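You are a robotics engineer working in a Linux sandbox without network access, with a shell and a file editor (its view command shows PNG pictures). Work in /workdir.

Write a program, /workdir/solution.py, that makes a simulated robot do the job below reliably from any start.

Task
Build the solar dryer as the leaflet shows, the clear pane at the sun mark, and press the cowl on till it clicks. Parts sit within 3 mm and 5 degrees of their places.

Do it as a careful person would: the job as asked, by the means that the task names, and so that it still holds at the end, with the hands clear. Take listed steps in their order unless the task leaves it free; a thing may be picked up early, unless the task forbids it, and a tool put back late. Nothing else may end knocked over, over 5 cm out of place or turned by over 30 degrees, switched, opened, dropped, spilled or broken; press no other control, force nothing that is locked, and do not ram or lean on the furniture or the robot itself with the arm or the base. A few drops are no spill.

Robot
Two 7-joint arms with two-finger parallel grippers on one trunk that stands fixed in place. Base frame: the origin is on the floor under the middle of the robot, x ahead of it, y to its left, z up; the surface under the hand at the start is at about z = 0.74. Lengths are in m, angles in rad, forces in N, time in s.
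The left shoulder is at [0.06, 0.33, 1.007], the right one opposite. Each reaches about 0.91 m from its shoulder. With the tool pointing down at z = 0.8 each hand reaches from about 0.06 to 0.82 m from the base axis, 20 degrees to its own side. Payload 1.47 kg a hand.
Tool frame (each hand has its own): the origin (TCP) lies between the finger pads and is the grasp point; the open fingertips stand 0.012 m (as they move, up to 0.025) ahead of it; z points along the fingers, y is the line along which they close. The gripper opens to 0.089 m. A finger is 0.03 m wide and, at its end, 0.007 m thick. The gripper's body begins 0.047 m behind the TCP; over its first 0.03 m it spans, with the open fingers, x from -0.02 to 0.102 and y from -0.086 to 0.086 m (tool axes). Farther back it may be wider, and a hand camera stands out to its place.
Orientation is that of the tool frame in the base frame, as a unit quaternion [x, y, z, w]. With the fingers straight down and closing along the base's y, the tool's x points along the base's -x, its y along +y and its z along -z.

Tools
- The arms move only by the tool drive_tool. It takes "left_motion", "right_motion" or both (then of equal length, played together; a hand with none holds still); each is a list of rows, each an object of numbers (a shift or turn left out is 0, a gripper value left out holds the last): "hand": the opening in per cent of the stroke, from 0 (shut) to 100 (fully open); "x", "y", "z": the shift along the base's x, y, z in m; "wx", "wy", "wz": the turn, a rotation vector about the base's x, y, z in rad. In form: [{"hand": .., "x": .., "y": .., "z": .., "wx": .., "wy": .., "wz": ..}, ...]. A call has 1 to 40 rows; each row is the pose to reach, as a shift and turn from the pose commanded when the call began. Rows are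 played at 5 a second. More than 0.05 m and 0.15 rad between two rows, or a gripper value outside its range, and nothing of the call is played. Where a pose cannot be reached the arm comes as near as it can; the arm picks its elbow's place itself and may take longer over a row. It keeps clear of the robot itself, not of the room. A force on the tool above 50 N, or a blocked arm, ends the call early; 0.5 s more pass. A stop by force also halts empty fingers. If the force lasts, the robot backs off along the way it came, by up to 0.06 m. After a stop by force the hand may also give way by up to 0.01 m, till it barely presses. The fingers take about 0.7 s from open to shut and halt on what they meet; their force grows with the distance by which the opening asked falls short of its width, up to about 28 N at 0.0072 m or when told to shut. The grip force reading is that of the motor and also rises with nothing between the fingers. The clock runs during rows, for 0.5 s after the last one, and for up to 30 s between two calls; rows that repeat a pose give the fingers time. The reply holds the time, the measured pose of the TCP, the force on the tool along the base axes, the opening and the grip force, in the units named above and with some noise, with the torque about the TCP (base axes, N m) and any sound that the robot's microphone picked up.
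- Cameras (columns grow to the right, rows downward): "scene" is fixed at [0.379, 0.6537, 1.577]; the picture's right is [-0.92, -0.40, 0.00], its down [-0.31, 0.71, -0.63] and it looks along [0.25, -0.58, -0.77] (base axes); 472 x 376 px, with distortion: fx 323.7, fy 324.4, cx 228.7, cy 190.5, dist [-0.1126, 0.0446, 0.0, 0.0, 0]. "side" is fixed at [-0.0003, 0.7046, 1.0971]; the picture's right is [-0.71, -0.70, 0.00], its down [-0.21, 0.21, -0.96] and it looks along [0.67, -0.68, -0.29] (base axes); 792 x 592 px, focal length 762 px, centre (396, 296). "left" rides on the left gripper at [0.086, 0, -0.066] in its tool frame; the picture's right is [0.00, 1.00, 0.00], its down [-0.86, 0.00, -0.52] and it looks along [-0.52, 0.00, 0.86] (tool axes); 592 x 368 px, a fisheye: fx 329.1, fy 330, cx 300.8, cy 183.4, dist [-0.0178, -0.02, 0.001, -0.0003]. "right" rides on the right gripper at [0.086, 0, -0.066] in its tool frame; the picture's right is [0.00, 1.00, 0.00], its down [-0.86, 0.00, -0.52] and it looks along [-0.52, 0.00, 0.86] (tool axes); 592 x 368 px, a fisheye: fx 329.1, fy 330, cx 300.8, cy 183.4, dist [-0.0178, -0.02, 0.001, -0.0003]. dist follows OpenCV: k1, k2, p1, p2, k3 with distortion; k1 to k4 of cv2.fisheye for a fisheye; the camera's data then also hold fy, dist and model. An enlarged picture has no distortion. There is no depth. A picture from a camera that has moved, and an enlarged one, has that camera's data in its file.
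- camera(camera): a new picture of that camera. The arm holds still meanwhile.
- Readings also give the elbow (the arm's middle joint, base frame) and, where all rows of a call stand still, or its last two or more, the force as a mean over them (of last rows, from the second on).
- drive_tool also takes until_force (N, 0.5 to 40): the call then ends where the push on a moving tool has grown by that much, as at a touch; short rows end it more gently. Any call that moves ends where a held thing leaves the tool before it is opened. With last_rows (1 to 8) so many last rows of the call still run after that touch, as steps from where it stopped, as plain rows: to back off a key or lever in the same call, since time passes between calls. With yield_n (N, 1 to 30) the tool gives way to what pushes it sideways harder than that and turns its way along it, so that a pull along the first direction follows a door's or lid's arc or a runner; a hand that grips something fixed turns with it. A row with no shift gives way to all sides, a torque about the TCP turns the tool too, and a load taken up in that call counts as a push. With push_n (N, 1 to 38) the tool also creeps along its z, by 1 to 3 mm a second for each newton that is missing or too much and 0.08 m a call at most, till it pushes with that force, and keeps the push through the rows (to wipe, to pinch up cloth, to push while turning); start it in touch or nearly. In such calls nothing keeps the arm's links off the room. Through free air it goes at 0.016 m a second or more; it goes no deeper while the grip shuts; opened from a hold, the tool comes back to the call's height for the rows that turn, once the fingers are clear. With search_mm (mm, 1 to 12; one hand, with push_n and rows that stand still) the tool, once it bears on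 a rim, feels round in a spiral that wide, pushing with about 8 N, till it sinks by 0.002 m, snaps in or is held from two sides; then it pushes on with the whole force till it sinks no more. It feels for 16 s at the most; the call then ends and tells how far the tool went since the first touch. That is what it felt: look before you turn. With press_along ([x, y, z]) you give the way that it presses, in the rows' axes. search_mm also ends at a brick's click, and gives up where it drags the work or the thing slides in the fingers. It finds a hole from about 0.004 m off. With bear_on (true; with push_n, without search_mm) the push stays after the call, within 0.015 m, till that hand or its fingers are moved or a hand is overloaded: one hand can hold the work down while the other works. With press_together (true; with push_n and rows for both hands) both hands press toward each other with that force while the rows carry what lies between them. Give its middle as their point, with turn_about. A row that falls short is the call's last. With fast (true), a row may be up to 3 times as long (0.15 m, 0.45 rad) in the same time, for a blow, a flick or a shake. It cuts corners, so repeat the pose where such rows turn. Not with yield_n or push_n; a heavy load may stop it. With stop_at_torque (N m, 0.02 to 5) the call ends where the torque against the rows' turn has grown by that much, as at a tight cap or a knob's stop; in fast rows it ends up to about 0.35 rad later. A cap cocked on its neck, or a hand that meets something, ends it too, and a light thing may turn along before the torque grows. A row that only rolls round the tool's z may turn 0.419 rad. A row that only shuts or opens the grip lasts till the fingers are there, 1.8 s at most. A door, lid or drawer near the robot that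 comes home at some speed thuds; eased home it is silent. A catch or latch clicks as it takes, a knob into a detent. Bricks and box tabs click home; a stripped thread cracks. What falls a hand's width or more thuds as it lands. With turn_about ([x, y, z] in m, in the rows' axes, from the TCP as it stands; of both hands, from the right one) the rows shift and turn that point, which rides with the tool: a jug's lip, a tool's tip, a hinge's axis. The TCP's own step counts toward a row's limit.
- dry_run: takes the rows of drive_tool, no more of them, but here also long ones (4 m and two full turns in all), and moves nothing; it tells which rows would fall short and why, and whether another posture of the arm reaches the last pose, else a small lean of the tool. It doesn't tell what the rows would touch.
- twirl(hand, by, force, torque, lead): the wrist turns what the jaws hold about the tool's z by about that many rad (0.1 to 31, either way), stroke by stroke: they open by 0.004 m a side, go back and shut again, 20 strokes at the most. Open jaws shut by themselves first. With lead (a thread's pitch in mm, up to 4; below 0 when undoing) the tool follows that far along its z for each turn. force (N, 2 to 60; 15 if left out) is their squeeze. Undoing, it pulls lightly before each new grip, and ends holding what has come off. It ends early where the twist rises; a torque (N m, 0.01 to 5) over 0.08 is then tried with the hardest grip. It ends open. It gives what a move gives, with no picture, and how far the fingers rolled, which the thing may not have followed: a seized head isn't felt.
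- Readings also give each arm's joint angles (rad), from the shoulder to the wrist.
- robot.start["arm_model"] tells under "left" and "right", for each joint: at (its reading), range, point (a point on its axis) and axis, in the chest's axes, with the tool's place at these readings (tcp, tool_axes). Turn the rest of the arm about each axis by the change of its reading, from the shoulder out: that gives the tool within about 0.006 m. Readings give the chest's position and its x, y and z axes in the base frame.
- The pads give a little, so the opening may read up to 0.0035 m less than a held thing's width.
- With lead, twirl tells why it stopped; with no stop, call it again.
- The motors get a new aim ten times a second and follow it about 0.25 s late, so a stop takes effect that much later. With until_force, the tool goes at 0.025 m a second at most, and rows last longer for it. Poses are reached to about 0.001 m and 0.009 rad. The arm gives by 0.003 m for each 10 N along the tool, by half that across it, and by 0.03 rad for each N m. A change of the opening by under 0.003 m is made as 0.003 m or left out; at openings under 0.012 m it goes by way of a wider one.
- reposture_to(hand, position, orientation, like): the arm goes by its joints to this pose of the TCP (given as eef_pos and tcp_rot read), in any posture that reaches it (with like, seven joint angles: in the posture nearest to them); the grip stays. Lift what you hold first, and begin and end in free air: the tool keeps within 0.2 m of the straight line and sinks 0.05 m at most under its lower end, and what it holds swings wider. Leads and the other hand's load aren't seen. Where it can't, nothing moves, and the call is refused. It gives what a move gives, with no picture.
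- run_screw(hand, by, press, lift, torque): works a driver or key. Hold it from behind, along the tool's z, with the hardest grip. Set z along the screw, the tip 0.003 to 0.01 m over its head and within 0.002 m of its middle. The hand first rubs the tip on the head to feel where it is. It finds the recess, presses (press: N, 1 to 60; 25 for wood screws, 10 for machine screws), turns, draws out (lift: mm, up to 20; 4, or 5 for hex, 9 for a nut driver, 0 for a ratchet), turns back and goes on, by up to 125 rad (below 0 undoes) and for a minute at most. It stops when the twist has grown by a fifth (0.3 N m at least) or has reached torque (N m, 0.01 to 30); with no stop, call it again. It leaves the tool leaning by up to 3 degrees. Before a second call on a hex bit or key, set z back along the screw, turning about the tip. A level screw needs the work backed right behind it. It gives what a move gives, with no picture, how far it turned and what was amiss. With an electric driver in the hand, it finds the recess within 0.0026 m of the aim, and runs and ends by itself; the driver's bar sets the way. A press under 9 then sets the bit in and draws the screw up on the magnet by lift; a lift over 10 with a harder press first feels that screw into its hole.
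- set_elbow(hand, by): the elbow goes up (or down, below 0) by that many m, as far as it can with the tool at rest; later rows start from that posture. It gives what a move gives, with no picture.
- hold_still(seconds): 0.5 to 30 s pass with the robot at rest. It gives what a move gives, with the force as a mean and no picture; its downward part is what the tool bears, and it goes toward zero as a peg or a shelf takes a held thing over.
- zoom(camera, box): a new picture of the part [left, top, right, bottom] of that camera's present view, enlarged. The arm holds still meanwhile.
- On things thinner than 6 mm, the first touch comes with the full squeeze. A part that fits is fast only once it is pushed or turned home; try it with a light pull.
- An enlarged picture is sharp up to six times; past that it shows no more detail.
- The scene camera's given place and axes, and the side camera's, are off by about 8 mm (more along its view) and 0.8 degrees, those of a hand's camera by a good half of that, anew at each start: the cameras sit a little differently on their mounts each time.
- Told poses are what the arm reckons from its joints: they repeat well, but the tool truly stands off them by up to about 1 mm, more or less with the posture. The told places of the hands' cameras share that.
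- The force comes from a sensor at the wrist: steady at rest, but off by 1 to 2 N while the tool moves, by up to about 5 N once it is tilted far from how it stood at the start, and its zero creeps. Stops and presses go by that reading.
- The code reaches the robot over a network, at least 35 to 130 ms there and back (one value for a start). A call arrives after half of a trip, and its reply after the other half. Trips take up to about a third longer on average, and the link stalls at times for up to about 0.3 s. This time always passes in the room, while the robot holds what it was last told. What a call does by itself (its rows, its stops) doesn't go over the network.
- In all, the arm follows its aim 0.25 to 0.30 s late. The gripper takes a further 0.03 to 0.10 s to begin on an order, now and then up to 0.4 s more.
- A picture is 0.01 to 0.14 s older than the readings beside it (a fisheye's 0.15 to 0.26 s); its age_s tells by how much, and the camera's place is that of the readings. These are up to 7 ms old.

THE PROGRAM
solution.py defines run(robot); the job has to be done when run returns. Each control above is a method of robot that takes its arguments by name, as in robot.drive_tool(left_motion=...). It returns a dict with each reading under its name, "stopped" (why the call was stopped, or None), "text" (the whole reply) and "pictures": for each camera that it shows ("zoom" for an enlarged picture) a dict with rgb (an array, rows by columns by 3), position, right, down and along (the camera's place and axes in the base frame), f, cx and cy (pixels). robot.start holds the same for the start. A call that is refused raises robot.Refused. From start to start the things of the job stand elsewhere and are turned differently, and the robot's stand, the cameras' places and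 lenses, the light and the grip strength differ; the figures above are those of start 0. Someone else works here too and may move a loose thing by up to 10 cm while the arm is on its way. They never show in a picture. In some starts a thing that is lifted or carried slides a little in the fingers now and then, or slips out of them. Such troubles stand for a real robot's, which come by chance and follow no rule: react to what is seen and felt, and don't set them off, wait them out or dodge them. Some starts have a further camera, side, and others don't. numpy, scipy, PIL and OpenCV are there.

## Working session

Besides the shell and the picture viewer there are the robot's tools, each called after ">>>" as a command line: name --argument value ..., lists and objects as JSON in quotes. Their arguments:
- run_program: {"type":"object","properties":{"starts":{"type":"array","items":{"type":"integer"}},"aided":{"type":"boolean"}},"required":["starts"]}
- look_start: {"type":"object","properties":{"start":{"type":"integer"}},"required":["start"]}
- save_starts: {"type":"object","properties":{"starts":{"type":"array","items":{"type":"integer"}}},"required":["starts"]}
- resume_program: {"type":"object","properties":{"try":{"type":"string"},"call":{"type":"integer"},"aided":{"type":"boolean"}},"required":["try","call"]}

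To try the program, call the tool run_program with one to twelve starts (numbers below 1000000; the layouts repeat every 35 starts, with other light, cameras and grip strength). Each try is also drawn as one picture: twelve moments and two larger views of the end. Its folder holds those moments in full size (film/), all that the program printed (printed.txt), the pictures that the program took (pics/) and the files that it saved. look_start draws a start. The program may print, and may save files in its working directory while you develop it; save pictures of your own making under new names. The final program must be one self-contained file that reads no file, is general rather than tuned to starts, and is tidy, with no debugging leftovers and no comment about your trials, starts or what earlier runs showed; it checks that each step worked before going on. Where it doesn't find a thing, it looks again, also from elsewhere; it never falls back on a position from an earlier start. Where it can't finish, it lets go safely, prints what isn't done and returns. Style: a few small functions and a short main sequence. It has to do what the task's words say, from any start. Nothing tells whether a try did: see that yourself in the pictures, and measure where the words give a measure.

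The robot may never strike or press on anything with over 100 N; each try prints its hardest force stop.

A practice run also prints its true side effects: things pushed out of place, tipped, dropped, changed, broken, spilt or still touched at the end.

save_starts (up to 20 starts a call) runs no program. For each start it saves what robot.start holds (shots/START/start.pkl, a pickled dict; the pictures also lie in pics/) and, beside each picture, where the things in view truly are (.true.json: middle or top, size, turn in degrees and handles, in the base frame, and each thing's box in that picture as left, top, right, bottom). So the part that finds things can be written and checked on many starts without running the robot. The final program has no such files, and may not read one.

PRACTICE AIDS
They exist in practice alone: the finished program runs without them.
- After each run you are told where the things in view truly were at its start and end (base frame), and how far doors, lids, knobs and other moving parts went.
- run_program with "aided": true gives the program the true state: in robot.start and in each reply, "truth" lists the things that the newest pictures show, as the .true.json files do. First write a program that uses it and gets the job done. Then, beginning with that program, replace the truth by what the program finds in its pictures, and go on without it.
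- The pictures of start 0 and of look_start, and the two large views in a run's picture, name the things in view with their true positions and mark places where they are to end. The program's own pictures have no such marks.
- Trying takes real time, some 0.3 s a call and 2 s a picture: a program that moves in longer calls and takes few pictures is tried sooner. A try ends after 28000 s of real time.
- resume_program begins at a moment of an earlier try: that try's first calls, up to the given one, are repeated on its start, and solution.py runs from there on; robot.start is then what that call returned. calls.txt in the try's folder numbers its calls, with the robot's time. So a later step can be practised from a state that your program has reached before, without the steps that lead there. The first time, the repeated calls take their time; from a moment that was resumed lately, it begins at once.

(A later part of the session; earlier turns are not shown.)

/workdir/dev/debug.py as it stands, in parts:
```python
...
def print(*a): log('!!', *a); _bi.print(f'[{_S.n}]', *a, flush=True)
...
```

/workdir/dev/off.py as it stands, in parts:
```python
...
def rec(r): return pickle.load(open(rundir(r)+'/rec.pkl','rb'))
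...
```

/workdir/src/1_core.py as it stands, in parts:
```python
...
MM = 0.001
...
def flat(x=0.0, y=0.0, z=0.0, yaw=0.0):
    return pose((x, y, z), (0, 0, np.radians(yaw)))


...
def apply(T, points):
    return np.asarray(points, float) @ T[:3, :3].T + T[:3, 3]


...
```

>>> run_program --starts '[20,21,22,23,24,25,26,27]'

```text
start 20: the program ran to its end; ended at 1045 s after 586 calls; force stops 0; side effects: none; picture: runs/034_start20/film.png
truly, at the start (base frame, m): dryer base middle [0.624, -0.06, 0.753], turned -86.0 degrees; heat stone middle [0.42, 0.099, 0.751], turned -178.0 degrees; grooved post middle [0.517, 0.366, 0.829], turned -96.0 degrees; grooved post middle [0.572, 0.36, 0.829], turned 84.0 degrees; grooved post middle [0.626, 0.354, 0.829], turned -6.0 degrees; grooved post middle [0.681, 0.348, 0.829], turned -96.0 degrees; runner wall middle [0.622, 0.276, 0.813], turned -177.0 degrees; runner wall middle [0.632, 0.105, 0.813], turned 3.0 degrees; black panel middle [0.626, 0.213, 0.814], turned 3.0 degrees; clear pane middle [0.629, 0.165, 0.814], turned 3.0 degrees; drying sieve middle [0.427, -0.059, 0.749], turned 79.0 degrees; drying sieve middle [0.405, -0.248, 0.749], turned -17.0 degrees; dryer roof middle [0.602, -0.324, 0.753], turned -91.0 degrees; chimney pipe middle [0.665, -0.528, 0.775], turned 27.0 degrees; stem thermometer middle [0.4, -0.516, 0.761], turned -125.0 degrees; chimney cowl middle [0.559, -0.538, 0.76], turned -99.0 degrees
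truly, at the end (base frame, m): dryer base middle [0.505, -0.061, 0.753], turned -90.0 degrees; heat stone middle [0.505, -0.06, 0.773], turned -90.0 degrees; grooved post middle [0.44, 0.024, 0.831], turned -90.0 degrees; grooved post middle [0.441, -0.146, 0.831], turned 0.0 degrees; grooved post middle [0.57, 0.024, 0.831], turned 180.0 degrees; grooved post middle [0.57, -0.146, 0.831], turned 90.0 degrees; runner wall middle [0.506, -0.136, 0.83], turned -180.0 degrees; runner wall middle [0.505, 0.014, 0.83], turned 0.0 degrees; black panel middle [0.57, -0.061, 0.83], turned -90.0 degrees; clear pane middle [0.441, -0.062, 0.83], turned -90.0 degrees; drying sieve middle [0.505, -0.061, 0.815], turned 90.0 degrees; drying sieve middle [0.505, -0.061, 0.859], turned -90.0 degrees; dryer roof middle [0.506, -0.06, 0.915], turned -90.0 degrees; chimney pipe middle [0.506, -0.06, 0.944], turned 17.0 degrees; stem thermometer middle [0.476, -0.12, 0.901], turned -90.0 degrees; chimney cowl middle [0.506, -0.06, 0.989], turned -109.0 degrees
The solar dryer is built.

start 21: the program ran to its end; ended at 1113 s after 628 calls; force stops 0; side effects: none; picture: runs/034_start21/film.png
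truly, at the start (base frame, m): dryer base middle [0.675, -0.056, 0.753], turned 89.0 degrees; heat stone middle [0.462, 0.386, 0.751], turned 166.0 degrees; grooved post middle [0.565, 0.377, 0.829], turned -87.0 degrees; grooved post middle [0.62, 0.38, 0.829], turned 93.0 degrees; grooved post middle [0.675, 0.383, 0.829], turned 3.0 degrees; grooved post middle [0.73, 0.385, 0.829], turned -87.0 degrees; runner wall middle [0.666, 0.275, 0.813], turned -170.0 degrees; runner wall middle [0.697, 0.107, 0.813], turned 10.0 degrees; black panel middle [0.677, 0.213, 0.814], turned 10.0 degrees; clear pane middle [0.686, 0.166, 0.814], turned 10.0 degrees; drying sieve middle [0.481, 0.165, 0.749], turned 69.0 degrees; drying sieve middle [0.466, -0.268, 0.749], turned -95.0 degrees; dryer roof middle [0.66, -0.305, 0.753], turned -90.0 degrees; chimney pipe middle [0.831, -0.411, 0.775], turned 43.0 degrees; stem thermometer middle [0.426, -0.436, 0.761], turned 84.0 degrees; chimney cowl middle [0.656, -0.574, 0.76], turned 99.0 degrees
truly, at the end (base frame, m): dryer base middle [0.52, -0.016, 0.753], turned -90.0 degrees; heat stone middle [0.52, -0.016, 0.773], turned 90.0 degrees; grooved post middle [0.456, -0.101, 0.831], turned 0.0 degrees; grooved post middle [0.585, 0.069, 0.831], turned -180.0 degrees; grooved post middle [0.586, -0.101, 0.831], turned 90.0 degrees; grooved post middle [0.455, 0.069, 0.831], turned -91.0 degrees; runner wall middle [0.521, -0.091, 0.83], turned -180.0 degrees; runner wall middle [0.521, 0.059, 0.83], turned 0.0 degrees; black panel middle [0.586, -0.016, 0.83], turned -90.0 degrees; clear pane middle [0.455, -0.016, 0.83], turned -90.0 degrees; drying sieve middle [0.521, -0.016, 0.859], turned 91.0 degrees; drying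 sieve middle [0.52, -0.017, 0.815], turned -90.0 degrees; dryer roof middle [0.521, -0.016, 0.915], turned -89.0 degrees; chimney pipe middle [0.521, -0.015, 0.944], turned 33.0 degrees; stem thermometer middle [0.491, -0.075, 0.901], turned -89.0 degrees; chimney cowl middle [0.521, -0.015, 0.989], turned 90.0 degrees
The solar dryer is built.

start 22: the program ran to its end; ended at 1129 s after 636 calls; force stops 0; side effects: none; picture: runs/034_start22/film.png
truly, at the start (base frame, m): dryer base middle [0.607, -0.16, 0.753], turned -88.0 degrees; heat stone middle [0.488, 0.288, 0.751], turned -83.0 degrees; grooved post middle [0.599, 0.251, 0.829], turned -65.0 degrees; grooved post middle [0.649, 0.274, 0.829], turned 115.0 degrees; grooved post middle [0.698, 0.298, 0.829], turned 25.0 degrees; grooved post middle [0.748, 0.321, 0.829], turned -65.0 degrees; runner wall middle [0.646, 0.171, 0.813], turned 175.0 degrees; runner wall middle [0.632, 0.0, 0.813], turned -5.0 degrees; black panel middle [0.641, 0.108, 0.814], turned -5.0 degrees; clear pane middle [0.637, 0.06, 0.814], turned -5.0 degrees; drying sieve middle [0.421, 0.076, 0.749], turned 64.0 degrees; drying sieve middle [0.408, -0.219, 0.749], turned 91.0 degrees; dryer roof middle [0.607, -0.443, 0.753], turned -93.0 degrees; chimney pipe middle [0.804, -0.485, 0.775], turned 107.0 degrees; stem thermometer middle [0.494, -0.62, 0.761], turned 106.0 degrees; chimney cowl middle [0.401, -0.357, 0.76], turned -121.0 degrees
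truly, at the end (base frame, m): dryer base middle [0.476, -0.151, 0.753], turned -90.0 degrees; heat stone middle [0.476, -0.151, 0.773], turned -90.0 degrees; grooved post middle [0.541, -0.236, 0.831], turned 89.0 degrees; grooved post middle [0.411, -0.236, 0.831], turned 1.0 degrees; grooved post middle [0.411, -0.066, 0.831], turned -91.0 degrees; grooved post middle [0.541, -0.066, 0.831], turned 180.0 degrees; runner wall middle [0.475, -0.226, 0.83], turned -180.0 degrees; runner wall middle [0.476, -0.076, 0.83], turned 0.0 degrees; black panel middle [0.541, -0.151, 0.83], turned -90.0 degrees; clear pane middle [0.411, -0.151, 0.83], turned -90.0 degrees; drying sieve middle [0.476, -0.151, 0.815], turned 90.0 degrees; drying sieve middle [0.475, -0.151, 0.859], turned -90.0 degrees; dryer roof middle [0.477, -0.15, 0.915], turned -90.0 degrees; chimney pipe middle [0.477, -0.151, 0.944], turned 118.0 degrees; stem thermometer middle [0.447, -0.21, 0.901], turned -90.0 degrees; chimney cowl middle [0.477, -0.151, 0.989], turned -110.0 degrees
Trying again: the sieve was not gripped.
The solar dryer is built.

start 23: the program ran to its end; ended at 1340 s after 686 calls; force stops 0; side effects: none; picture: runs/034_start23/film.png
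truly, at the start (base frame, m): dryer base middle [0.59, -0.155, 0.753], turned -89.0 degrees; heat stone middle [0.436, 0.176, 0.751], turned -64.0 degrees; grooved post middle [0.613, 0.242, 0.829], turned -74.0 degrees; grooved post middle [0.665, 0.257, 0.829], turned 106.0 degrees; grooved post middle [0.718, 0.273, 0.829], turned 16.0 degrees; grooved post middle [0.771, 0.288, 0.829], turned -74.0 degrees; runner wall middle [0.623, 0.167, 0.813], turned 176.0 degrees; runner wall middle [0.61, -0.004, 0.813], turned -4.0 degrees; black panel middle [0.618, 0.104, 0.814], turned -4.0 degrees; clear pane middle [0.615, 0.056, 0.814], turned -4.0 degrees; drying sieve middle [0.431, 0.038, 0.749], turned -6.0 degrees; drying sieve middle [0.407, -0.394, 0.749], turned -94.0 degrees; dryer roof middle [0.641, -0.407, 0.753], turned -80.0 degrees; chimney pipe middle [0.843, -0.556, 0.775], turned 87.0 degrees; stem thermometer middle [0.428, -0.165, 0.761], turned -170.0 degrees; chimney cowl middle [0.527, -0.589, 0.76], turned 50.0 degrees
truly, at the end (base frame, m): dryer base middle [0.46, -0.167, 0.753], turned -90.0 degrees; heat stone middle [0.46, -0.166, 0.773], turned -90.0 degrees; grooved post middle [0.395, -0.252, 0.831], turned 0.0 degrees; grooved post middle [0.525, -0.082, 0.831], turned -180.0 degrees; grooved post middle [0.525, -0.252, 0.831], turned 90.0 degrees; grooved post middle [0.395, -0.082, 0.831], turned -90.0 degrees; runner wall middle [0.46, -0.092, 0.83], turned 0.0 degrees; runner wall middle [0.46, -0.241, 0.83], turned 180.0 degrees; black panel middle [0.524, -0.167, 0.83], turned 90.0 degrees; clear pane middle [0.395, -0.167, 0.83], turned -90.0 degrees; drying sieve middle [0.46, -0.166, 0.815], turned 90.0 degrees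; drying sieve middle [0.46, -0.168, 0.859], turned 90.0 degrees; dryer roof middle [0.461, -0.166, 0.915], turned -90.0 degrees; chimney pipe middle [0.462, -0.166, 0.944], turned 97.0 degrees; stem thermometer middle [0.432, -0.226, 0.901], turned -90.0 degrees; chimney cowl middle [0.462, -0.166, 0.989], turned 59.0 degrees
The solar dryer is built.

start 24: the program ran to its end; ended at 1231 s after 645 calls; force stops 0; side effects: none; picture: runs/034_start24/film.png
truly, at the start (base frame, m): dryer base middle [0.569, 0.004, 0.753], turned -179.0 degrees; heat stone middle [0.567, 0.535, 0.751], turned 177.0 degrees; grooved post middle [0.552, 0.4, 0.829], turned -90.0 degrees; grooved post middle [0.608, 0.4, 0.829], turned 90.0 degrees; grooved post middle [0.662, 0.4, 0.829], turned 0.0 degrees; grooved post middle [0.717, 0.4, 0.829], turned -90.0 degrees; runner wall middle [0.654, 0.333, 0.813], turned -174.0 degrees; runner wall middle [0.671, 0.163, 0.813], turned 6.0 degrees; black panel middle [0.661, 0.271, 0.814], turned 6.0 degrees; clear pane middle [0.665, 0.223, 0.814], turned 6.0 degrees; drying sieve middle [0.481, 0.287, 0.749], turned -178.0 degrees; drying sieve middle [0.486, -0.261, 0.749], turned -87.0 degrees; dryer roof middle [0.683, -0.225, 0.753], turned -90.0 degrees; chimney pipe middle [0.848, -0.442, 0.775], turned -177.0 degrees; stem thermometer middle [0.401, -0.456, 0.76], turned -95.0 degrees; chimney cowl middle [0.58, -0.404, 0.76], turned -120.0 degrees
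truly, at the end (base frame, m): dryer base middle [0.491, 0.015, 0.753], turned -90.0 degrees; heat stone middle [0.491, 0.015, 0.773], turned 90.0 degrees; grooved post middle [0.555, -0.07, 0.831], turned 89.0 degrees; grooved post middle [0.556, 0.1, 0.831], turned 179.0 degrees; grooved post middle [0.426, 0.1, 0.831], turned -91.0 degrees; grooved post middle [0.425, -0.07, 0.831], turned 0.0 degrees; runner wall middle [0.49, -0.06, 0.83], turned 180.0 degrees; runner wall middle [0.491, 0.09, 0.83], turned 0.0 degrees; black panel middle [0.556, 0.015, 0.83], turned -90.0 degrees; clear pane middle [0.426, 0.015, 0.83], turned -90.0 degrees; drying sieve middle [0.491, 0.015, 0.859], turned -90.0 degrees; drying sieve middle [0.491, 0.015, 0.815], turned -90.0 degrees; dryer roof middle [0.491, 0.016, 0.915], turned -90.0 degrees; chimney pipe middle [0.49, 0.016, 0.944], turned 173.0 degrees; stem thermometer middle [0.46, -0.044, 0.901], turned -91.0 degrees; chimney cowl middle [0.49, 0.016, 0.989], turned -109.0 degrees
Trying again: the roof has moved.
The solar dryer is built.

start 25: the program ran to its end; ended at 1153 s after 632 calls; force stops 0; side effects: none; picture: runs/034_start25/film.png
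truly, at the start (base frame, m): dryer base middle [0.605, -0.053, 0.753], turned 9.0 degrees; heat stone middle [0.598, 0.471, 0.751], turned 85.0 degrees; grooved post middle [0.502, 0.35, 0.829], turned -90.0 degrees; grooved post middle [0.558, 0.35, 0.829], turned 90.0 degrees; grooved post middle [0.612, 0.35, 0.829], turned 0.0 degrees; grooved post middle [0.667, 0.35, 0.829], turned -90.0 degrees; runner wall middle [0.599, 0.288, 0.813], turned -179.0 degrees; runner wall middle [0.603, 0.117, 0.813], turned 1.0 degrees; black panel middle [0.601, 0.225, 0.814], turned 1.0 degrees; clear pane middle [0.602, 0.177, 0.814], turned 1.0 degrees; drying sieve middle [0.428, 0.174, 0.749], turned -94.0 degrees; drying sieve middle [0.44, -0.269, 0.749], turned 104.0 degrees; dryer roof middle [0.653, -0.338, 0.753], turned -87.0 degrees; chimney pipe middle [0.388, -0.497, 0.775], turned 8.0 degrees; stem thermometer middle [0.493, -0.421, 0.761], turned 108.0 degrees; chimney cowl middle [0.6, -0.592, 0.76], turned -70.0 degrees
truly, at the end (base frame, m): dryer base middle [0.506, -0.058, 0.753], turned -90.0 degrees; heat stone middle [0.506, -0.057, 0.773], turned 90.0 degrees; grooved post middle [0.441, 0.027, 0.831], turned -90.0 degrees; grooved post middle [0.441, -0.143, 0.831], turned 0.0 degrees; grooved post middle [0.571, -0.143, 0.831], turned 90.0 degrees; grooved post middle [0.571, 0.027, 0.831], turned -180.0 degrees; runner wall middle [0.507, -0.133, 0.83], turned -180.0 degrees; runner wall middle [0.506, 0.017, 0.83], turned 0.0 degrees; black panel middle [0.571, -0.058, 0.83], turned -90.0 degrees; clear pane middle [0.441, -0.058, 0.83], turned -90.0 degrees; drying sieve middle [0.508, -0.058, 0.815], turned -90.0 degrees; drying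 sieve middle [0.507, -0.059, 0.859], turned 90.0 degrees; dryer roof middle [0.506, -0.057, 0.915], turned -91.0 degrees; chimney pipe middle [0.506, -0.058, 0.944], turned 18.0 degrees; stem thermometer middle [0.475, -0.117, 0.901], turned -91.0 degrees; chimney cowl middle [0.506, -0.058, 0.989], turned -61.0 degrees
Trying again: the thermometer does not sit right.
The solar dryer is built.

start 26: the program ran to its end; ended at 1353 s after 733 calls; force stops 0; side effects: none; picture: runs/034_start26/film.png
truly, at the start (base frame, m): dryer base middle [0.595, 0.0, 0.753], turned -90.0 degrees; heat stone middle [0.437, 0.414, 0.751], turned -49.0 degrees; grooved post middle [0.566, 0.475, 0.829], turned -110.0 degrees; grooved post middle [0.618, 0.456, 0.829], turned 70.0 degrees; grooved post middle [0.669, 0.438, 0.829], turned -20.0 degrees; grooved post middle [0.721, 0.419, 0.829], turned -110.0 degrees; runner wall middle [0.62, 0.321, 0.813], turned -161.0 degrees; runner wall middle [0.675, 0.159, 0.813], turned 19.0 degrees; black panel middle [0.64, 0.262, 0.814], turned 19.0 degrees; clear pane middle [0.656, 0.216, 0.814], turned 19.0 degrees; drying sieve middle [0.418, 0.112, 0.749], turned 1.0 degrees; drying sieve middle [0.391, -0.204, 0.749], turned -102.0 degrees; dryer roof middle [0.598, -0.229, 0.753], turned -177.0 degrees; chimney pipe middle [0.709, -0.416, 0.775], turned -110.0 degrees; stem thermometer middle [0.358, -0.002, 0.761], turned -106.0 degrees; chimney cowl middle [0.576, -0.431, 0.76], turned -172.0 degrees
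truly, at the end (base frame, m): dryer base middle [0.535, -0.106, 0.753], turned -80.0 degrees; heat stone middle [0.534, -0.105, 0.773], turned -80.0 degrees; grooved post middle [0.614, -0.178, 0.831], turned 100.0 degrees; grooved post middle [0.584, -0.011, 0.831], turned -170.0 degrees; grooved post middle [0.486, -0.201, 0.831], turned 10.0 degrees; grooved post middle [0.456, -0.033, 0.831], turned -80.0 degrees; runner wall middle [0.548, -0.18, 0.83], turned -170.0 degrees; runner wall middle [0.522, -0.032, 0.83], turned 10.0 degrees; black panel middle [0.599, -0.095, 0.83], turned -80.0 degrees; clear pane middle [0.472, -0.118, 0.83], turned -80.0 degrees; drying sieve middle [0.536, -0.106, 0.815], turned -80.0 degrees; drying sieve middle [0.535, -0.105, 0.859], turned 100.0 degrees; dryer roof middle [0.536, -0.105, 0.915], turned -80.0 degrees; chimney pipe middle [0.536, -0.104, 0.944], turned -112.0 degrees; stem thermometer middle [0.517, -0.169, 0.901], turned -80.0 degrees; chimney cowl middle [0.536, -0.104, 0.989], turned -174.0 degrees
Trying again: the lower sieve does not sit right.
The solar dryer is built.

start 27: the program ran to its end; ended at 1069 s after 595 calls; force stops 0; side effects: none; picture: runs/034_start27/film.png
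truly, at the start (base frame, m): dryer base middle [0.624, -0.053, 0.753], turned -86.0 degrees; heat stone middle [0.391, 0.346, 0.751], turned -128.0 degrees; grooved post middle [0.495, 0.409, 0.829], turned -104.0 degrees; grooved post middle [0.548, 0.396, 0.829], turned 76.0 degrees; grooved post middle [0.602, 0.383, 0.829], turned -14.0 degrees; grooved post middle [0.655, 0.369, 0.829], turned -104.0 degrees; runner wall middle [0.655, 0.294, 0.813], turned 180.0 degrees; runner wall middle [0.655, 0.123, 0.813], turned 0.0 degrees; black panel middle [0.655, 0.231, 0.814], turned 0.0 degrees; clear pane middle [0.655, 0.183, 0.814], turned 0.0 degrees; drying sieve middle [0.454, 0.158, 0.749], turned -14.0 degrees; drying sieve middle [0.43, -0.119, 0.749], turned -2.0 degrees; dryer roof middle [0.63, -0.332, 0.753], turned -93.0 degrees; chimney pipe middle [0.457, -0.571, 0.775], turned -151.0 degrees; stem thermometer middle [0.678, -0.535, 0.761], turned 64.0 degrees; chimney cowl middle [0.396, -0.284, 0.76], turned 139.0 degrees
truly, at the end (base frame, m): dryer base middle [0.506, -0.046, 0.753], turned -90.0 degrees; heat stone middle [0.506, -0.045, 0.773], turned -90.0 degrees; grooved post middle [0.571, -0.131, 0.831], turned 90.0 degrees; grooved post middle [0.572, 0.039, 0.831], turned 180.0 degrees; grooved post middle [0.44, -0.131, 0.831], turned 0.0 degrees; grooved post middle [0.44, 0.039, 0.831], turned -90.0 degrees; runner wall middle [0.504, -0.121, 0.83], turned 180.0 degrees; runner wall middle [0.504, 0.029, 0.83], turned 0.0 degrees; black panel middle [0.571, -0.046, 0.83], turned -90.0 degrees; clear pane middle [0.441, -0.046, 0.83], turned -90.0 degrees; drying sieve middle [0.504, -0.046, 0.859], turned 90.0 degrees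; drying sieve middle [0.504, -0.045, 0.815], turned 90.0 degrees; dryer roof middle [0.506, -0.047, 0.915], turned -90.0 degrees; chimney pipe middle [0.506, -0.047, 0.944], turned -150.0 degrees; stem thermometer middle [0.476, -0.106, 0.902], turned -90.0 degrees; chimney cowl middle [0.506, -0.047, 0.99], turned 139.0 degrees
The solar dryer is built.
```

```bash
cd /workdir && cmp solution.py dev/solution_v1.py; ls runs/034_start27; grep -i "snap\|click" runs/034_start2*/calls.txt | cut -c1-160 | head -12; tail -3 runs/034_start27/calls.txt | cut -c1-200; python - <<'E'
import cv2,numpy as np,glob
ims=[cv2.imread(f)[600:1000,68:572] for f in sorted(glob.glob('/workdir/runs/034_*/film.png'))]
ims=[cv2.imread(sorted(glob.glob(d+'/film/*.png'))[-1]) for d in sorted(glob.glob('/workdir/runs/034_*'))]
print(ims[0].shape)
ims=[cv2.resize(i,(400,320),interpolation=cv2.INTER_AREA) for i in ims]
cv2.imwrite('/workdir/dev/m.png',np.vstack([np.hstack(ims[:4]),np.hstack(ims[4:])]))
E
```

```text
calls.txt
film
film.png
pics
printed.txt
solution.py
593 1064.8 s reposture_to
594 1066.4 s drive_tool
595 1069.4 s reposture_to
(400, 640, 3)
```

View /workdir/dev/m.png

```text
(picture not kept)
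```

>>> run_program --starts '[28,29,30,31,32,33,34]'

```text
start 28: the program ran to its end; ended at 1212 s after 659 calls; force stops 1, the hardest at 50 N; side effects: none; picture: runs/035_start28/film.png
truly, at the start (base frame, m): dryer base middle [0.695, -0.054, 0.753], turned -93.0 degrees; heat stone middle [0.507, 0.323, 0.751], turned -18.0 degrees; grooved post middle [0.605, 0.424, 0.829], turned -108.0 degrees; grooved post middle [0.657, 0.407, 0.829], turned 72.0 degrees; grooved post middle [0.71, 0.389, 0.829], turned -18.0 degrees; grooved post middle [0.762, 0.372, 0.829], turned -108.0 degrees; runner wall middle [0.671, 0.272, 0.813], turned -159.0 degrees; runner wall middle [0.733, 0.112, 0.813], turned 21.0 degrees; black panel middle [0.694, 0.213, 0.814], turned 21.0 degrees; clear pane middle [0.711, 0.168, 0.814], turned 21.0 degrees; drying sieve middle [0.498, 0.121, 0.749], turned -77.0 degrees; drying sieve middle [0.476, -0.133, 0.749], turned -114.0 degrees; dryer roof middle [0.693, -0.314, 0.753], turned -83.0 degrees; chimney pipe middle [0.421, -0.372, 0.775], turned 44.0 degrees; stem thermometer middle [0.751, -0.559, 0.761], turned -125.0 degrees; chimney cowl middle [0.44, -0.29, 0.76], turned 163.0 degrees
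truly, at the end (base frame, m): dryer base middle [0.551, -0.03, 0.753], turned -90.0 degrees; heat stone middle [0.551, -0.03, 0.773], turned -90.0 degrees; grooved post middle [0.615, -0.115, 0.831], turned 90.0 degrees; grooved post middle [0.616, 0.055, 0.831], turned 180.0 degrees; grooved post middle [0.486, -0.115, 0.831], turned 0.0 degrees; grooved post middle [0.486, 0.055, 0.831], turned -90.0 degrees; runner wall middle [0.55, -0.105, 0.83], turned 180.0 degrees; runner wall middle [0.551, 0.044, 0.83], turned 0.0 degrees; black panel middle [0.616, -0.031, 0.83], turned -90.0 degrees; clear pane middle [0.485, -0.03, 0.83], turned -90.0 degrees; drying sieve middle [0.551, -0.03, 0.815], turned -90.0 degrees; drying sieve middle [0.551, -0.029, 0.859], turned 90.0 degrees; dryer roof middle [0.551, -0.03, 0.915], turned -90.0 degrees; chimney pipe middle [0.552, -0.031, 0.944], turned 32.0 degrees; stem thermometer middle [0.522, -0.09, 0.901], turned -90.0 degrees; chimney cowl middle [0.552, -0.031, 0.989], turned 153.0 degrees
Trying again: the sieve slipped out.
The solar dryer is built.

start 29: the program ran to its end; ended at 1130 s after 610 calls; force stops 0; side effects: none; picture: runs/035_start29/film.png
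truly, at the start (base frame, m): dryer base middle [0.695, 0.0, 0.753], turned -90.0 degrees; heat stone middle [0.535, 0.022, 0.751], turned 150.0 degrees; grooved post middle [0.551, 0.393, 0.829], turned -82.0 degrees; grooved post middle [0.606, 0.4, 0.829], turned 98.0 degrees; grooved post middle [0.66, 0.408, 0.829], turned 8.0 degrees; grooved post middle [0.715, 0.415, 0.829], turned -82.0 degrees; runner wall middle [0.717, 0.321, 0.813], turned 172.0 degrees; runner wall middle [0.692, 0.151, 0.813], turned -8.0 degrees; black panel middle [0.708, 0.258, 0.814], turned -8.0 degrees; clear pane middle [0.701, 0.211, 0.814], turned -8.0 degrees; drying sieve middle [0.52, 0.209, 0.749], turned -85.0 degrees; drying sieve middle [0.5, -0.235, 0.749], turned -94.0 degrees; dryer roof middle [0.731, -0.231, 0.753], turned 179.0 degrees; chimney pipe middle [0.828, -0.416, 0.775], turned -179.0 degrees; stem thermometer middle [0.754, -0.441, 0.761], turned 32.0 degrees; chimney cowl middle [0.51, -0.46, 0.76], turned -147.0 degrees
truly, at the end (base frame, m): dryer base middle [0.565, 0.0, 0.753], turned -90.0 degrees; heat stone middle [0.565, 0.0, 0.773], turned 90.0 degrees; grooved post middle [0.501, -0.085, 0.831], turned 0.0 degrees; grooved post middle [0.631, 0.085, 0.831], turned 180.0 degrees; grooved post middle [0.63, -0.085, 0.831], turned 89.0 degrees; grooved post middle [0.501, 0.085, 0.831], turned -91.0 degrees; runner wall middle [0.565, -0.075, 0.83], turned 180.0 degrees; runner wall middle [0.566, 0.075, 0.83], turned 0.0 degrees; black panel middle [0.631, 0.0, 0.83], turned -90.0 degrees; clear pane middle [0.501, 0.0, 0.83], turned -90.0 degrees; drying sieve middle [0.567, -0.001, 0.815], turned -90.0 degrees; drying sieve middle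 [0.566, 0.001, 0.859], turned -90.0 degrees; dryer roof middle [0.566, 0.0, 0.915], turned -90.0 degrees; chimney pipe middle [0.566, 0.0, 0.944], turned 171.0 degrees; stem thermometer middle [0.535, -0.06, 0.901], turned -90.0 degrees; chimney cowl middle [0.566, 0.0, 0.989], turned -137.0 degrees
The solar dryer is built.

start 30: the program ran to its end; ended at 1117 s after 602 calls; force stops 0; side effects: none; picture: runs/035_start30/film.png
truly, at the start (base frame, m): dryer base middle [0.574, 0.037, 0.753], turned -1.0 degrees; heat stone middle [0.363, 0.499, 0.751], turned 89.0 degrees; grooved post middle [0.474, 0.501, 0.829], turned -108.0 degrees; grooved post middle [0.526, 0.484, 0.829], turned 72.0 degrees; grooved post middle [0.578, 0.467, 0.829], turned -18.0 degrees; grooved post middle [0.631, 0.45, 0.829], turned -108.0 degrees; runner wall middle [0.601, 0.371, 0.813], turned -172.0 degrees; runner wall middle [0.626, 0.202, 0.813], turned 8.0 degrees; black panel middle [0.61, 0.309, 0.814], turned 8.0 degrees; clear pane middle [0.617, 0.261, 0.814], turned 8.0 degrees; drying sieve middle [0.399, 0.249, 0.749], turned -26.0 degrees; drying sieve middle [0.377, -0.14, 0.749], turned -94.0 degrees; dryer roof middle [0.584, -0.217, 0.753], turned -110.0 degrees; chimney pipe middle [0.408, -0.422, 0.775], turned 132.0 degrees; stem thermometer middle [0.307, -0.365, 0.761], turned 51.0 degrees; chimney cowl middle [0.693, -0.44, 0.76], turned 156.0 degrees
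truly, at the end (base frame, m): dryer base middle [0.43, 0.089, 0.753], turned -90.0 degrees; heat stone middle [0.431, 0.089, 0.773], turned 90.0 degrees; grooved post middle [0.365, 0.174, 0.831], turned -90.0 degrees; grooved post middle [0.366, 0.005, 0.831], turned 0.0 degrees; grooved post middle [0.495, 0.174, 0.831], turned -180.0 degrees; grooved post middle [0.495, 0.005, 0.831], turned 90.0 degrees; runner wall middle [0.43, 0.015, 0.83], turned -180.0 degrees; runner wall middle [0.431, 0.164, 0.83], turned 0.0 degrees; black panel middle [0.496, 0.089, 0.83], turned -90.0 degrees; clear pane middle [0.365, 0.089, 0.83], turned -90.0 degrees; drying sieve middle [0.431, 0.089, 0.859], turned -89.0 degrees; drying sieve middle [0.431, 0.089, 0.815], turned 90.0 degrees; dryer roof middle [0.43, 0.09, 0.915], turned -90.0 degrees; chimney pipe middle [0.43, 0.09, 0.944], turned 142.0 degrees; stem thermometer middle [0.4, 0.03, 0.901], turned -90.0 degrees; chimney cowl middle [0.43, 0.09, 0.989], turned 165.0 degrees
The solar dryer is built.

start 31: the program ran to its end; ended at 1091 s after 616 calls; force stops 0; side effects: none; picture: runs/035_start31/film.png
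truly, at the start (base frame, m): dryer base middle [0.545, -0.1, 0.753], turned -90.0 degrees; heat stone middle [0.395, 0.35, 0.751], turned -28.0 degrees; grooved post middle [0.554, 0.308, 0.829], turned -71.0 degrees; grooved post middle [0.606, 0.326, 0.829], turned 109.0 degrees; grooved post middle [0.658, 0.344, 0.829], turned 19.0 degrees; grooved post middle [0.71, 0.363, 0.829], turned -71.0 degrees; runner wall middle [0.568, 0.232, 0.813], turned 173.0 degrees; runner wall middle [0.548, 0.062, 0.813], turned -7.0 degrees; black panel middle [0.561, 0.169, 0.814], turned -7.0 degrees; clear pane middle [0.555, 0.121, 0.814], turned -7.0 degrees; drying sieve middle [0.376, 0.171, 0.749], turned -69.0 degrees; drying sieve middle [0.367, -0.172, 0.749], turned -102.0 degrees; dryer roof middle [0.533, -0.384, 0.753], turned -89.0 degrees; chimney pipe middle [0.481, -0.534, 0.775], turned 30.0 degrees; stem thermometer middle [0.386, -0.382, 0.761], turned -137.0 degrees; chimney cowl middle [0.586, -0.583, 0.76], turned 7.0 degrees
truly, at the end (base frame, m): dryer base middle [0.505, -0.103, 0.753], turned -90.0 degrees; heat stone middle [0.506, -0.103, 0.773], turned -90.0 degrees; grooved post middle [0.571, -0.018, 0.831], turned -180.0 degrees; grooved post middle [0.441, -0.188, 0.831], turned 0.0 degrees; grooved post middle [0.571, -0.187, 0.831], turned 90.0 degrees; grooved post middle [0.44, -0.018, 0.831], turned -90.0 degrees; runner wall middle [0.505, -0.177, 0.83], turned -180.0 degrees; runner wall middle [0.506, -0.028, 0.83], turned 0.0 degrees; black panel middle [0.571, -0.103, 0.83], turned 90.0 degrees; clear pane middle [0.441, -0.103, 0.83], turned -90.0 degrees; drying sieve middle [0.506, -0.103, 0.815], turned -90.0 degrees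; drying sieve middle [0.506, -0.102, 0.859], turned 90.0 degrees; dryer roof middle [0.506, -0.104, 0.915], turned -90.0 degrees; chimney pipe middle [0.507, -0.103, 0.944], turned 20.0 degrees; stem thermometer middle [0.477, -0.164, 0.901], turned -90.0 degrees; chimney cowl middle [0.507, -0.103, 0.989], turned -3.0 degrees
The solar dryer is built.

start 32: the program ran to its end; ended at 1099 s after 616 calls; force stops 0; side effects: none; picture: runs/035_start32/film.png
truly, at the start (base frame, m): dryer base middle [0.59, -0.116, 0.753], turned -87.0 degrees; heat stone middle [0.411, 0.317, 0.751], turned 41.0 degrees; grooved post middle [0.57, 0.303, 0.829], turned -69.0 degrees; grooved post middle [0.621, 0.322, 0.829], turned 111.0 degrees; grooved post middle [0.673, 0.342, 0.829], turned 21.0 degrees; grooved post middle [0.724, 0.362, 0.829], turned -69.0 degrees; runner wall middle [0.65, 0.227, 0.813], turned 173.0 degrees; runner wall middle [0.629, 0.057, 0.813], turned -7.0 degrees; black panel middle [0.642, 0.164, 0.814], turned -7.0 degrees; clear pane middle [0.636, 0.117, 0.814], turned -7.0 degrees; drying sieve middle [0.41, 0.004, 0.749], turned -91.0 degrees; drying sieve middle [0.407, -0.179, 0.749], turned 88.0 degrees; dryer roof middle [0.578, -0.371, 0.753], turned -90.0 degrees; chimney pipe middle [0.688, -0.557, 0.775], turned -84.0 degrees; stem thermometer middle [0.522, -0.619, 0.761], turned -110.0 degrees; chimney cowl middle [0.569, -0.532, 0.76], turned 164.0 degrees
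truly, at the end (base frame, m): dryer base middle [0.505, -0.091, 0.753], turned -90.0 degrees; heat stone middle [0.506, -0.091, 0.773], turned 90.0 degrees; grooved post middle [0.44, -0.006, 0.831], turned -90.0 degrees; grooved post middle [0.57, -0.006, 0.831], turned 180.0 degrees; grooved post middle [0.57, -0.176, 0.831], turned 90.0 degrees; grooved post middle [0.44, -0.176, 0.831], turned 0.0 degrees; runner wall middle [0.505, -0.166, 0.83], turned -180.0 degrees; runner wall middle [0.505, -0.016, 0.83], turned 0.0 degrees; black panel middle [0.57, -0.091, 0.83], turned -90.0 degrees; clear pane middle [0.44, -0.091, 0.83], turned -90.0 degrees; drying sieve middle [0.506, -0.091, 0.815], turned -90.0 degrees; drying sieve middle [0.506, -0.092, 0.859], turned 90.0 degrees; dryer roof middle [0.506, -0.09, 0.915], turned -90.0 degrees; chimney pipe middle [0.506, -0.09, 0.944], turned -74.0 degrees; stem thermometer middle [0.476, -0.151, 0.901], turned -90.0 degrees; chimney cowl middle [0.506, -0.09, 0.989], turned 173.0 degrees
The solar dryer is built.

start 33: the program ran to its end; ended at 1065 s after 572 calls; force stops 0; side effects: none; picture: runs/035_start33/film.png
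truly, at the start (base frame, m): dryer base middle [0.614, 0.061, 0.753], turned -178.0 degrees; heat stone middle [0.394, 0.443, 0.751], turned -19.0 degrees; grooved post middle [0.566, 0.456, 0.829], turned -78.0 degrees; grooved post middle [0.62, 0.468, 0.829], turned 102.0 degrees; grooved post middle [0.673, 0.48, 0.829], turned 12.0 degrees; grooved post middle [0.727, 0.492, 0.829], turned -78.0 degrees; runner wall middle [0.607, 0.375, 0.813], turned -166.0 degrees; runner wall middle [0.648, 0.208, 0.813], turned 14.0 degrees; black panel middle [0.622, 0.313, 0.814], turned 14.0 degrees; clear pane middle [0.633, 0.267, 0.814], turned 14.0 degrees; drying sieve middle [0.447, 0.308, 0.749], turned -78.0 degrees; drying sieve middle [0.413, -0.171, 0.749], turned -16.0 degrees; dryer roof middle [0.643, -0.184, 0.753], turned -96.0 degrees; chimney pipe middle [0.598, -0.446, 0.775], turned -81.0 degrees; stem thermometer middle [0.534, -0.381, 0.761], turned -128.0 degrees; chimney cowl middle [0.613, -0.362, 0.76], turned 147.0 degrees
truly, at the end (base frame, m): dryer base middle [0.46, 0.06, 0.753], turned -90.0 degrees; heat stone middle [0.461, 0.06, 0.773], turned -91.0 degrees; grooved post middle [0.396, 0.145, 0.831], turned -91.0 degrees; grooved post middle [0.526, 0.144, 0.831], turned 180.0 degrees; grooved post middle [0.395, -0.025, 0.831], turned 0.0 degrees; grooved post middle [0.525, -0.025, 0.831], turned 90.0 degrees; runner wall middle [0.46, -0.015, 0.83], turned 180.0 degrees; runner wall middle [0.461, 0.134, 0.83], turned 0.0 degrees; black panel middle [0.525, 0.059, 0.83], turned -90.0 degrees; clear pane middle [0.395, 0.06, 0.83], turned -90.0 degrees; drying sieve middle [0.461, 0.059, 0.815], turned -90.0 degrees; drying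 sieve middle [0.461, 0.059, 0.859], turned -90.0 degrees; dryer roof middle [0.462, 0.06, 0.915], turned -90.0 degrees; chimney pipe middle [0.462, 0.061, 0.944], turned -72.0 degrees; stem thermometer middle [0.431, 0.001, 0.901], turned -90.0 degrees; chimney cowl middle [0.462, 0.061, 0.989], turned 157.0 degrees
The solar dryer is built.

start 34: the program ran to its end; ended at 1180 s after 655 calls; force stops 0; side effects: none; picture: runs/035_start34/film.png
truly, at the start (base frame, m): dryer base middle [0.648, -0.046, 0.753], turned -89.0 degrees; heat stone middle [0.503, 0.334, 0.751], turned -121.0 degrees; grooved post middle [0.591, 0.368, 0.829], turned -84.0 degrees; grooved post middle [0.645, 0.373, 0.829], turned 96.0 degrees; grooved post middle [0.7, 0.379, 0.829], turned 6.0 degrees; grooved post middle [0.755, 0.384, 0.829], turned -84.0 degrees; runner wall middle [0.683, 0.278, 0.813], turned 169.0 degrees; runner wall middle [0.651, 0.11, 0.813], turned -11.0 degrees; black panel middle [0.671, 0.216, 0.814], turned -11.0 degrees; clear pane middle [0.662, 0.169, 0.814], turned -11.0 degrees; drying sieve middle [0.465, 0.137, 0.749], turned 108.0 degrees; drying sieve middle [0.449, -0.11, 0.749], turned 92.0 degrees; dryer roof middle [0.671, -0.327, 0.753], turned -96.0 degrees; chimney pipe middle [0.461, -0.486, 0.775], turned -167.0 degrees; stem thermometer middle [0.417, -0.378, 0.761], turned -110.0 degrees; chimney cowl middle [0.702, -0.592, 0.76], turned 7.0 degrees
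truly, at the end (base frame, m): dryer base middle [0.55, -0.074, 0.753], turned -90.0 degrees; heat stone middle [0.55, -0.075, 0.773], turned -90.0 degrees; grooved post middle [0.615, 0.011, 0.831], turned 180.0 degrees; grooved post middle [0.615, -0.159, 0.831], turned 90.0 degrees; grooved post middle [0.485, 0.011, 0.831], turned -90.0 degrees; grooved post middle [0.485, -0.159, 0.831], turned 0.0 degrees; runner wall middle [0.55, -0.149, 0.83], turned -180.0 degrees; runner wall middle [0.55, 0.0, 0.83], turned 0.0 degrees; black panel middle [0.614, -0.075, 0.83], turned -90.0 degrees; clear pane middle [0.485, -0.075, 0.83], turned -90.0 degrees; drying sieve middle [0.551, -0.076, 0.815], turned 90.0 degrees; drying sieve middle [0.55, -0.073, 0.859], turned -90.0 degrees; dryer roof middle [0.55, -0.073, 0.915], turned -90.0 degrees; chimney pipe middle [0.551, -0.074, 0.944], turned -177.0 degrees; stem thermometer middle [0.521, -0.133, 0.901], turned -90.0 degrees; chimney cowl middle [0.551, -0.074, 0.989], turned -2.0 degrees
Trying again: the black panel slipped out.
The solar dryer is built.
```

```bash
cd /workdir && cat > dev/t33.py <<'E'
exec(open('/workdir/dev/off.py').read())
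NOM={'dryer roof':(0,0),'chimney pipe':(0,0),'chimney cowl':(0,0),'stem thermometer':(60,-30),'black panel':(0,65),'clear pane':(0,-65),'heat stone':(0,0),'drying sieve':(0,0)}
out={k:[] for k in NOM}
for d in sorted(sum([glob.glob(f'/workdir/runs/{p}_start*') for p in sys.argv[1:]],[])):
    R=rec(d); T={}
    if 'is built' not in open(d+'/printed.txt').read(): continue
    for c in R['calls']:
        if isinstance(c[2],dict):
            for x in c[2].get('truth') or []: T[x['name']]=x
    b=T['dryer base']; B=flat(*b['centre'],b['yaw'])
    for k,v in NOM.items(): out[k].append((np.array(T[k]['centre'])-apply(B,np.r_[v,0]*MM))[:2]*1000)
    rec.cache_clear()
print(b)
for k,v in out.items():
    v=np.array(v); print(k,len(v),'mean',v.mean(0),'sd',v.std(0),'max',np.sort(np.linalg.norm(v,axis=1))[-4:])
for k in ('chimney pipe','chimney cowl','stem thermometer'):
    v=np.array(out[k])-out['dryer roof']; print(k,'rel roof',v.mean(0),v.std(0))
E
python dev/t33.py 026 027 031 032 033; awk '{d=$2-p; p=$2; print $1,$2,d,$4}' runs/035_start28/calls.txt | head -3; head -3 runs/035_start28/calls.txt
```

```text
{'name': 'dryer base', 'centre': [0.557, -0.001, 0.753], 'size': [0.22, 0.18, 0.026], 'yaw': -85.0, 'tilt': 0, 'foot_top_z': [0.74, 0.766]}
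dryer roof 38 mean [0.39 0.53] sd [0.81 0.6 ] max [1.41 2.   2.24 2.24]
chimney pipe 38 mean [0.84 0.68] sd [0.74 0.8 ] max [2.24 2.24 2.24 2.83]
chimney cowl 38 mean [0.84 0.68] sd [0.74 0.8 ] max [2.24 2.24 2.24 2.83]
stem thermometer 38 mean [0.76 0.56] sd [0.88 0.72] max [2.24 2.24 2.24 2.83]
black panel 38 mean [ 0.31 -0.27] sd [0.63 0.52] max [1.41 1.41 1.41 1.41]
clear pane 38 mean [ 0.16 -0.02] sd [0.5  0.73] max [1.41 1.51 1.51 1.68]
heat stone 38 mean [ 0.18 -0.03] sd [0.39 0.43] max [1.   1.   1.   1.41]
drying sieve 38 mean [ 0.5  -0.13] sd [0.6  0.61] max [1.41 1.41 1.41 2.  ]
chimney pipe rel roof [0.45 0.16] [0.5  0.54]
chimney cowl rel roof [0.45 0.16] [0.5  0.54]
stem thermometer rel roof [0.37 0.04] [0.58 0.61]
1 2.7 2.7 reposture_to
2 7.4 4.7 reposture_to
3 7.8 0.4 camera
1 2.7 s reposture_to
2 7.4 s reposture_to
3 7.8 s camera
```

View /workdir/runs/035_start28/film.png

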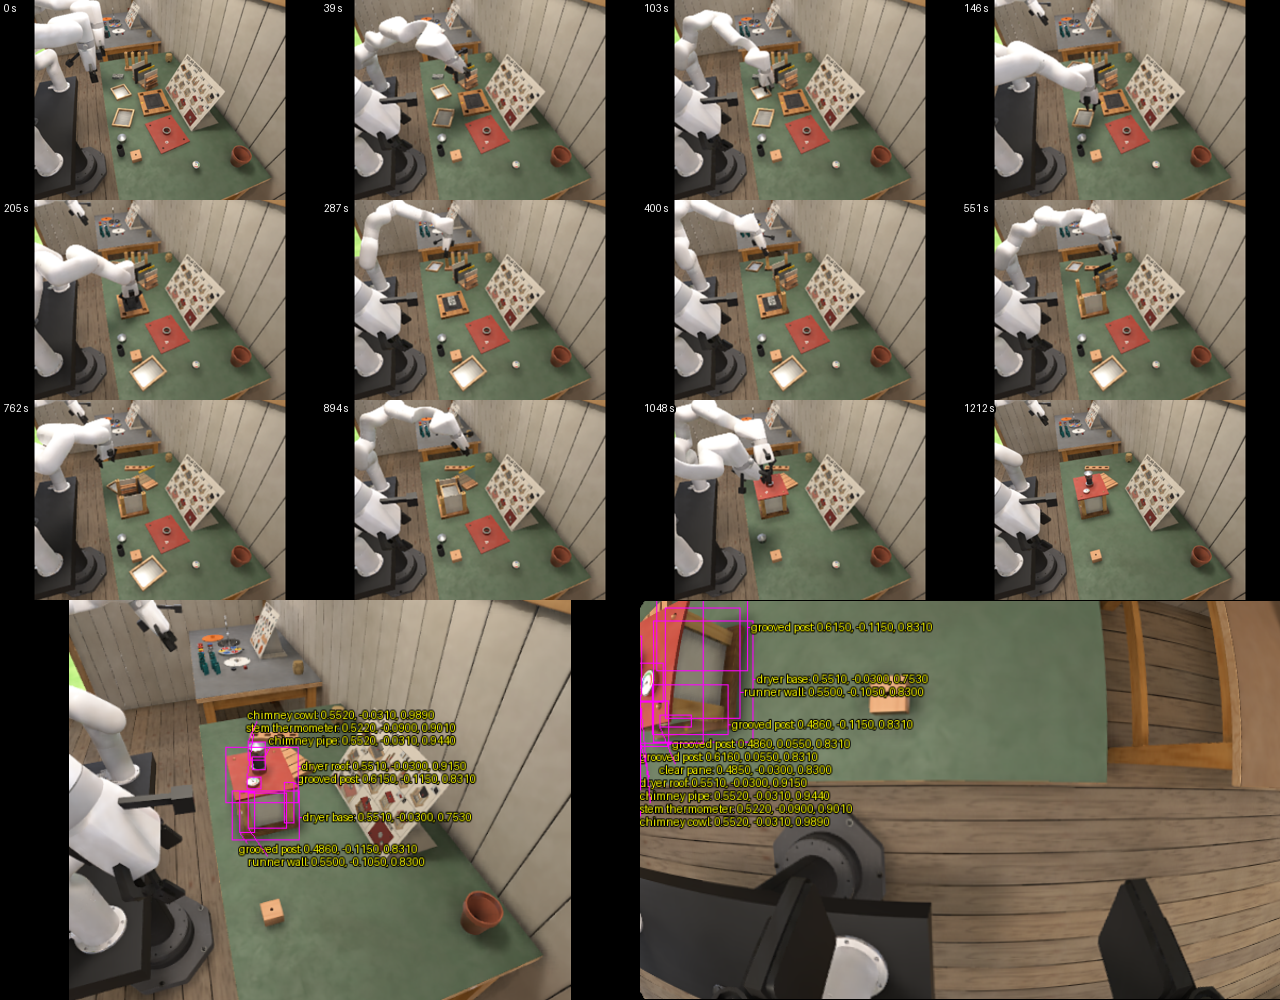

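```bash
cd /workdir && cmp solution.py dev/solution_v1.py && echo identical && wc -l solution.py && python3 -c "import ast;ast.parse(open('solution.py').read());print('parses')" && grep -nE "open\(|pickle|np\.load|imread|imwrite|truth|\.save\(" solution.py | head -20; grep -niE "trial|earlier run|start [0-9]|debug|TODO" solution.py | head; ls; ls -d */ | head -30
```

```text
identical
2241 solution.py
parses
dev
pics
runs
shots
solution.py
src
start0
dev/
pics/
runs/
shots/
src/
start0/
```

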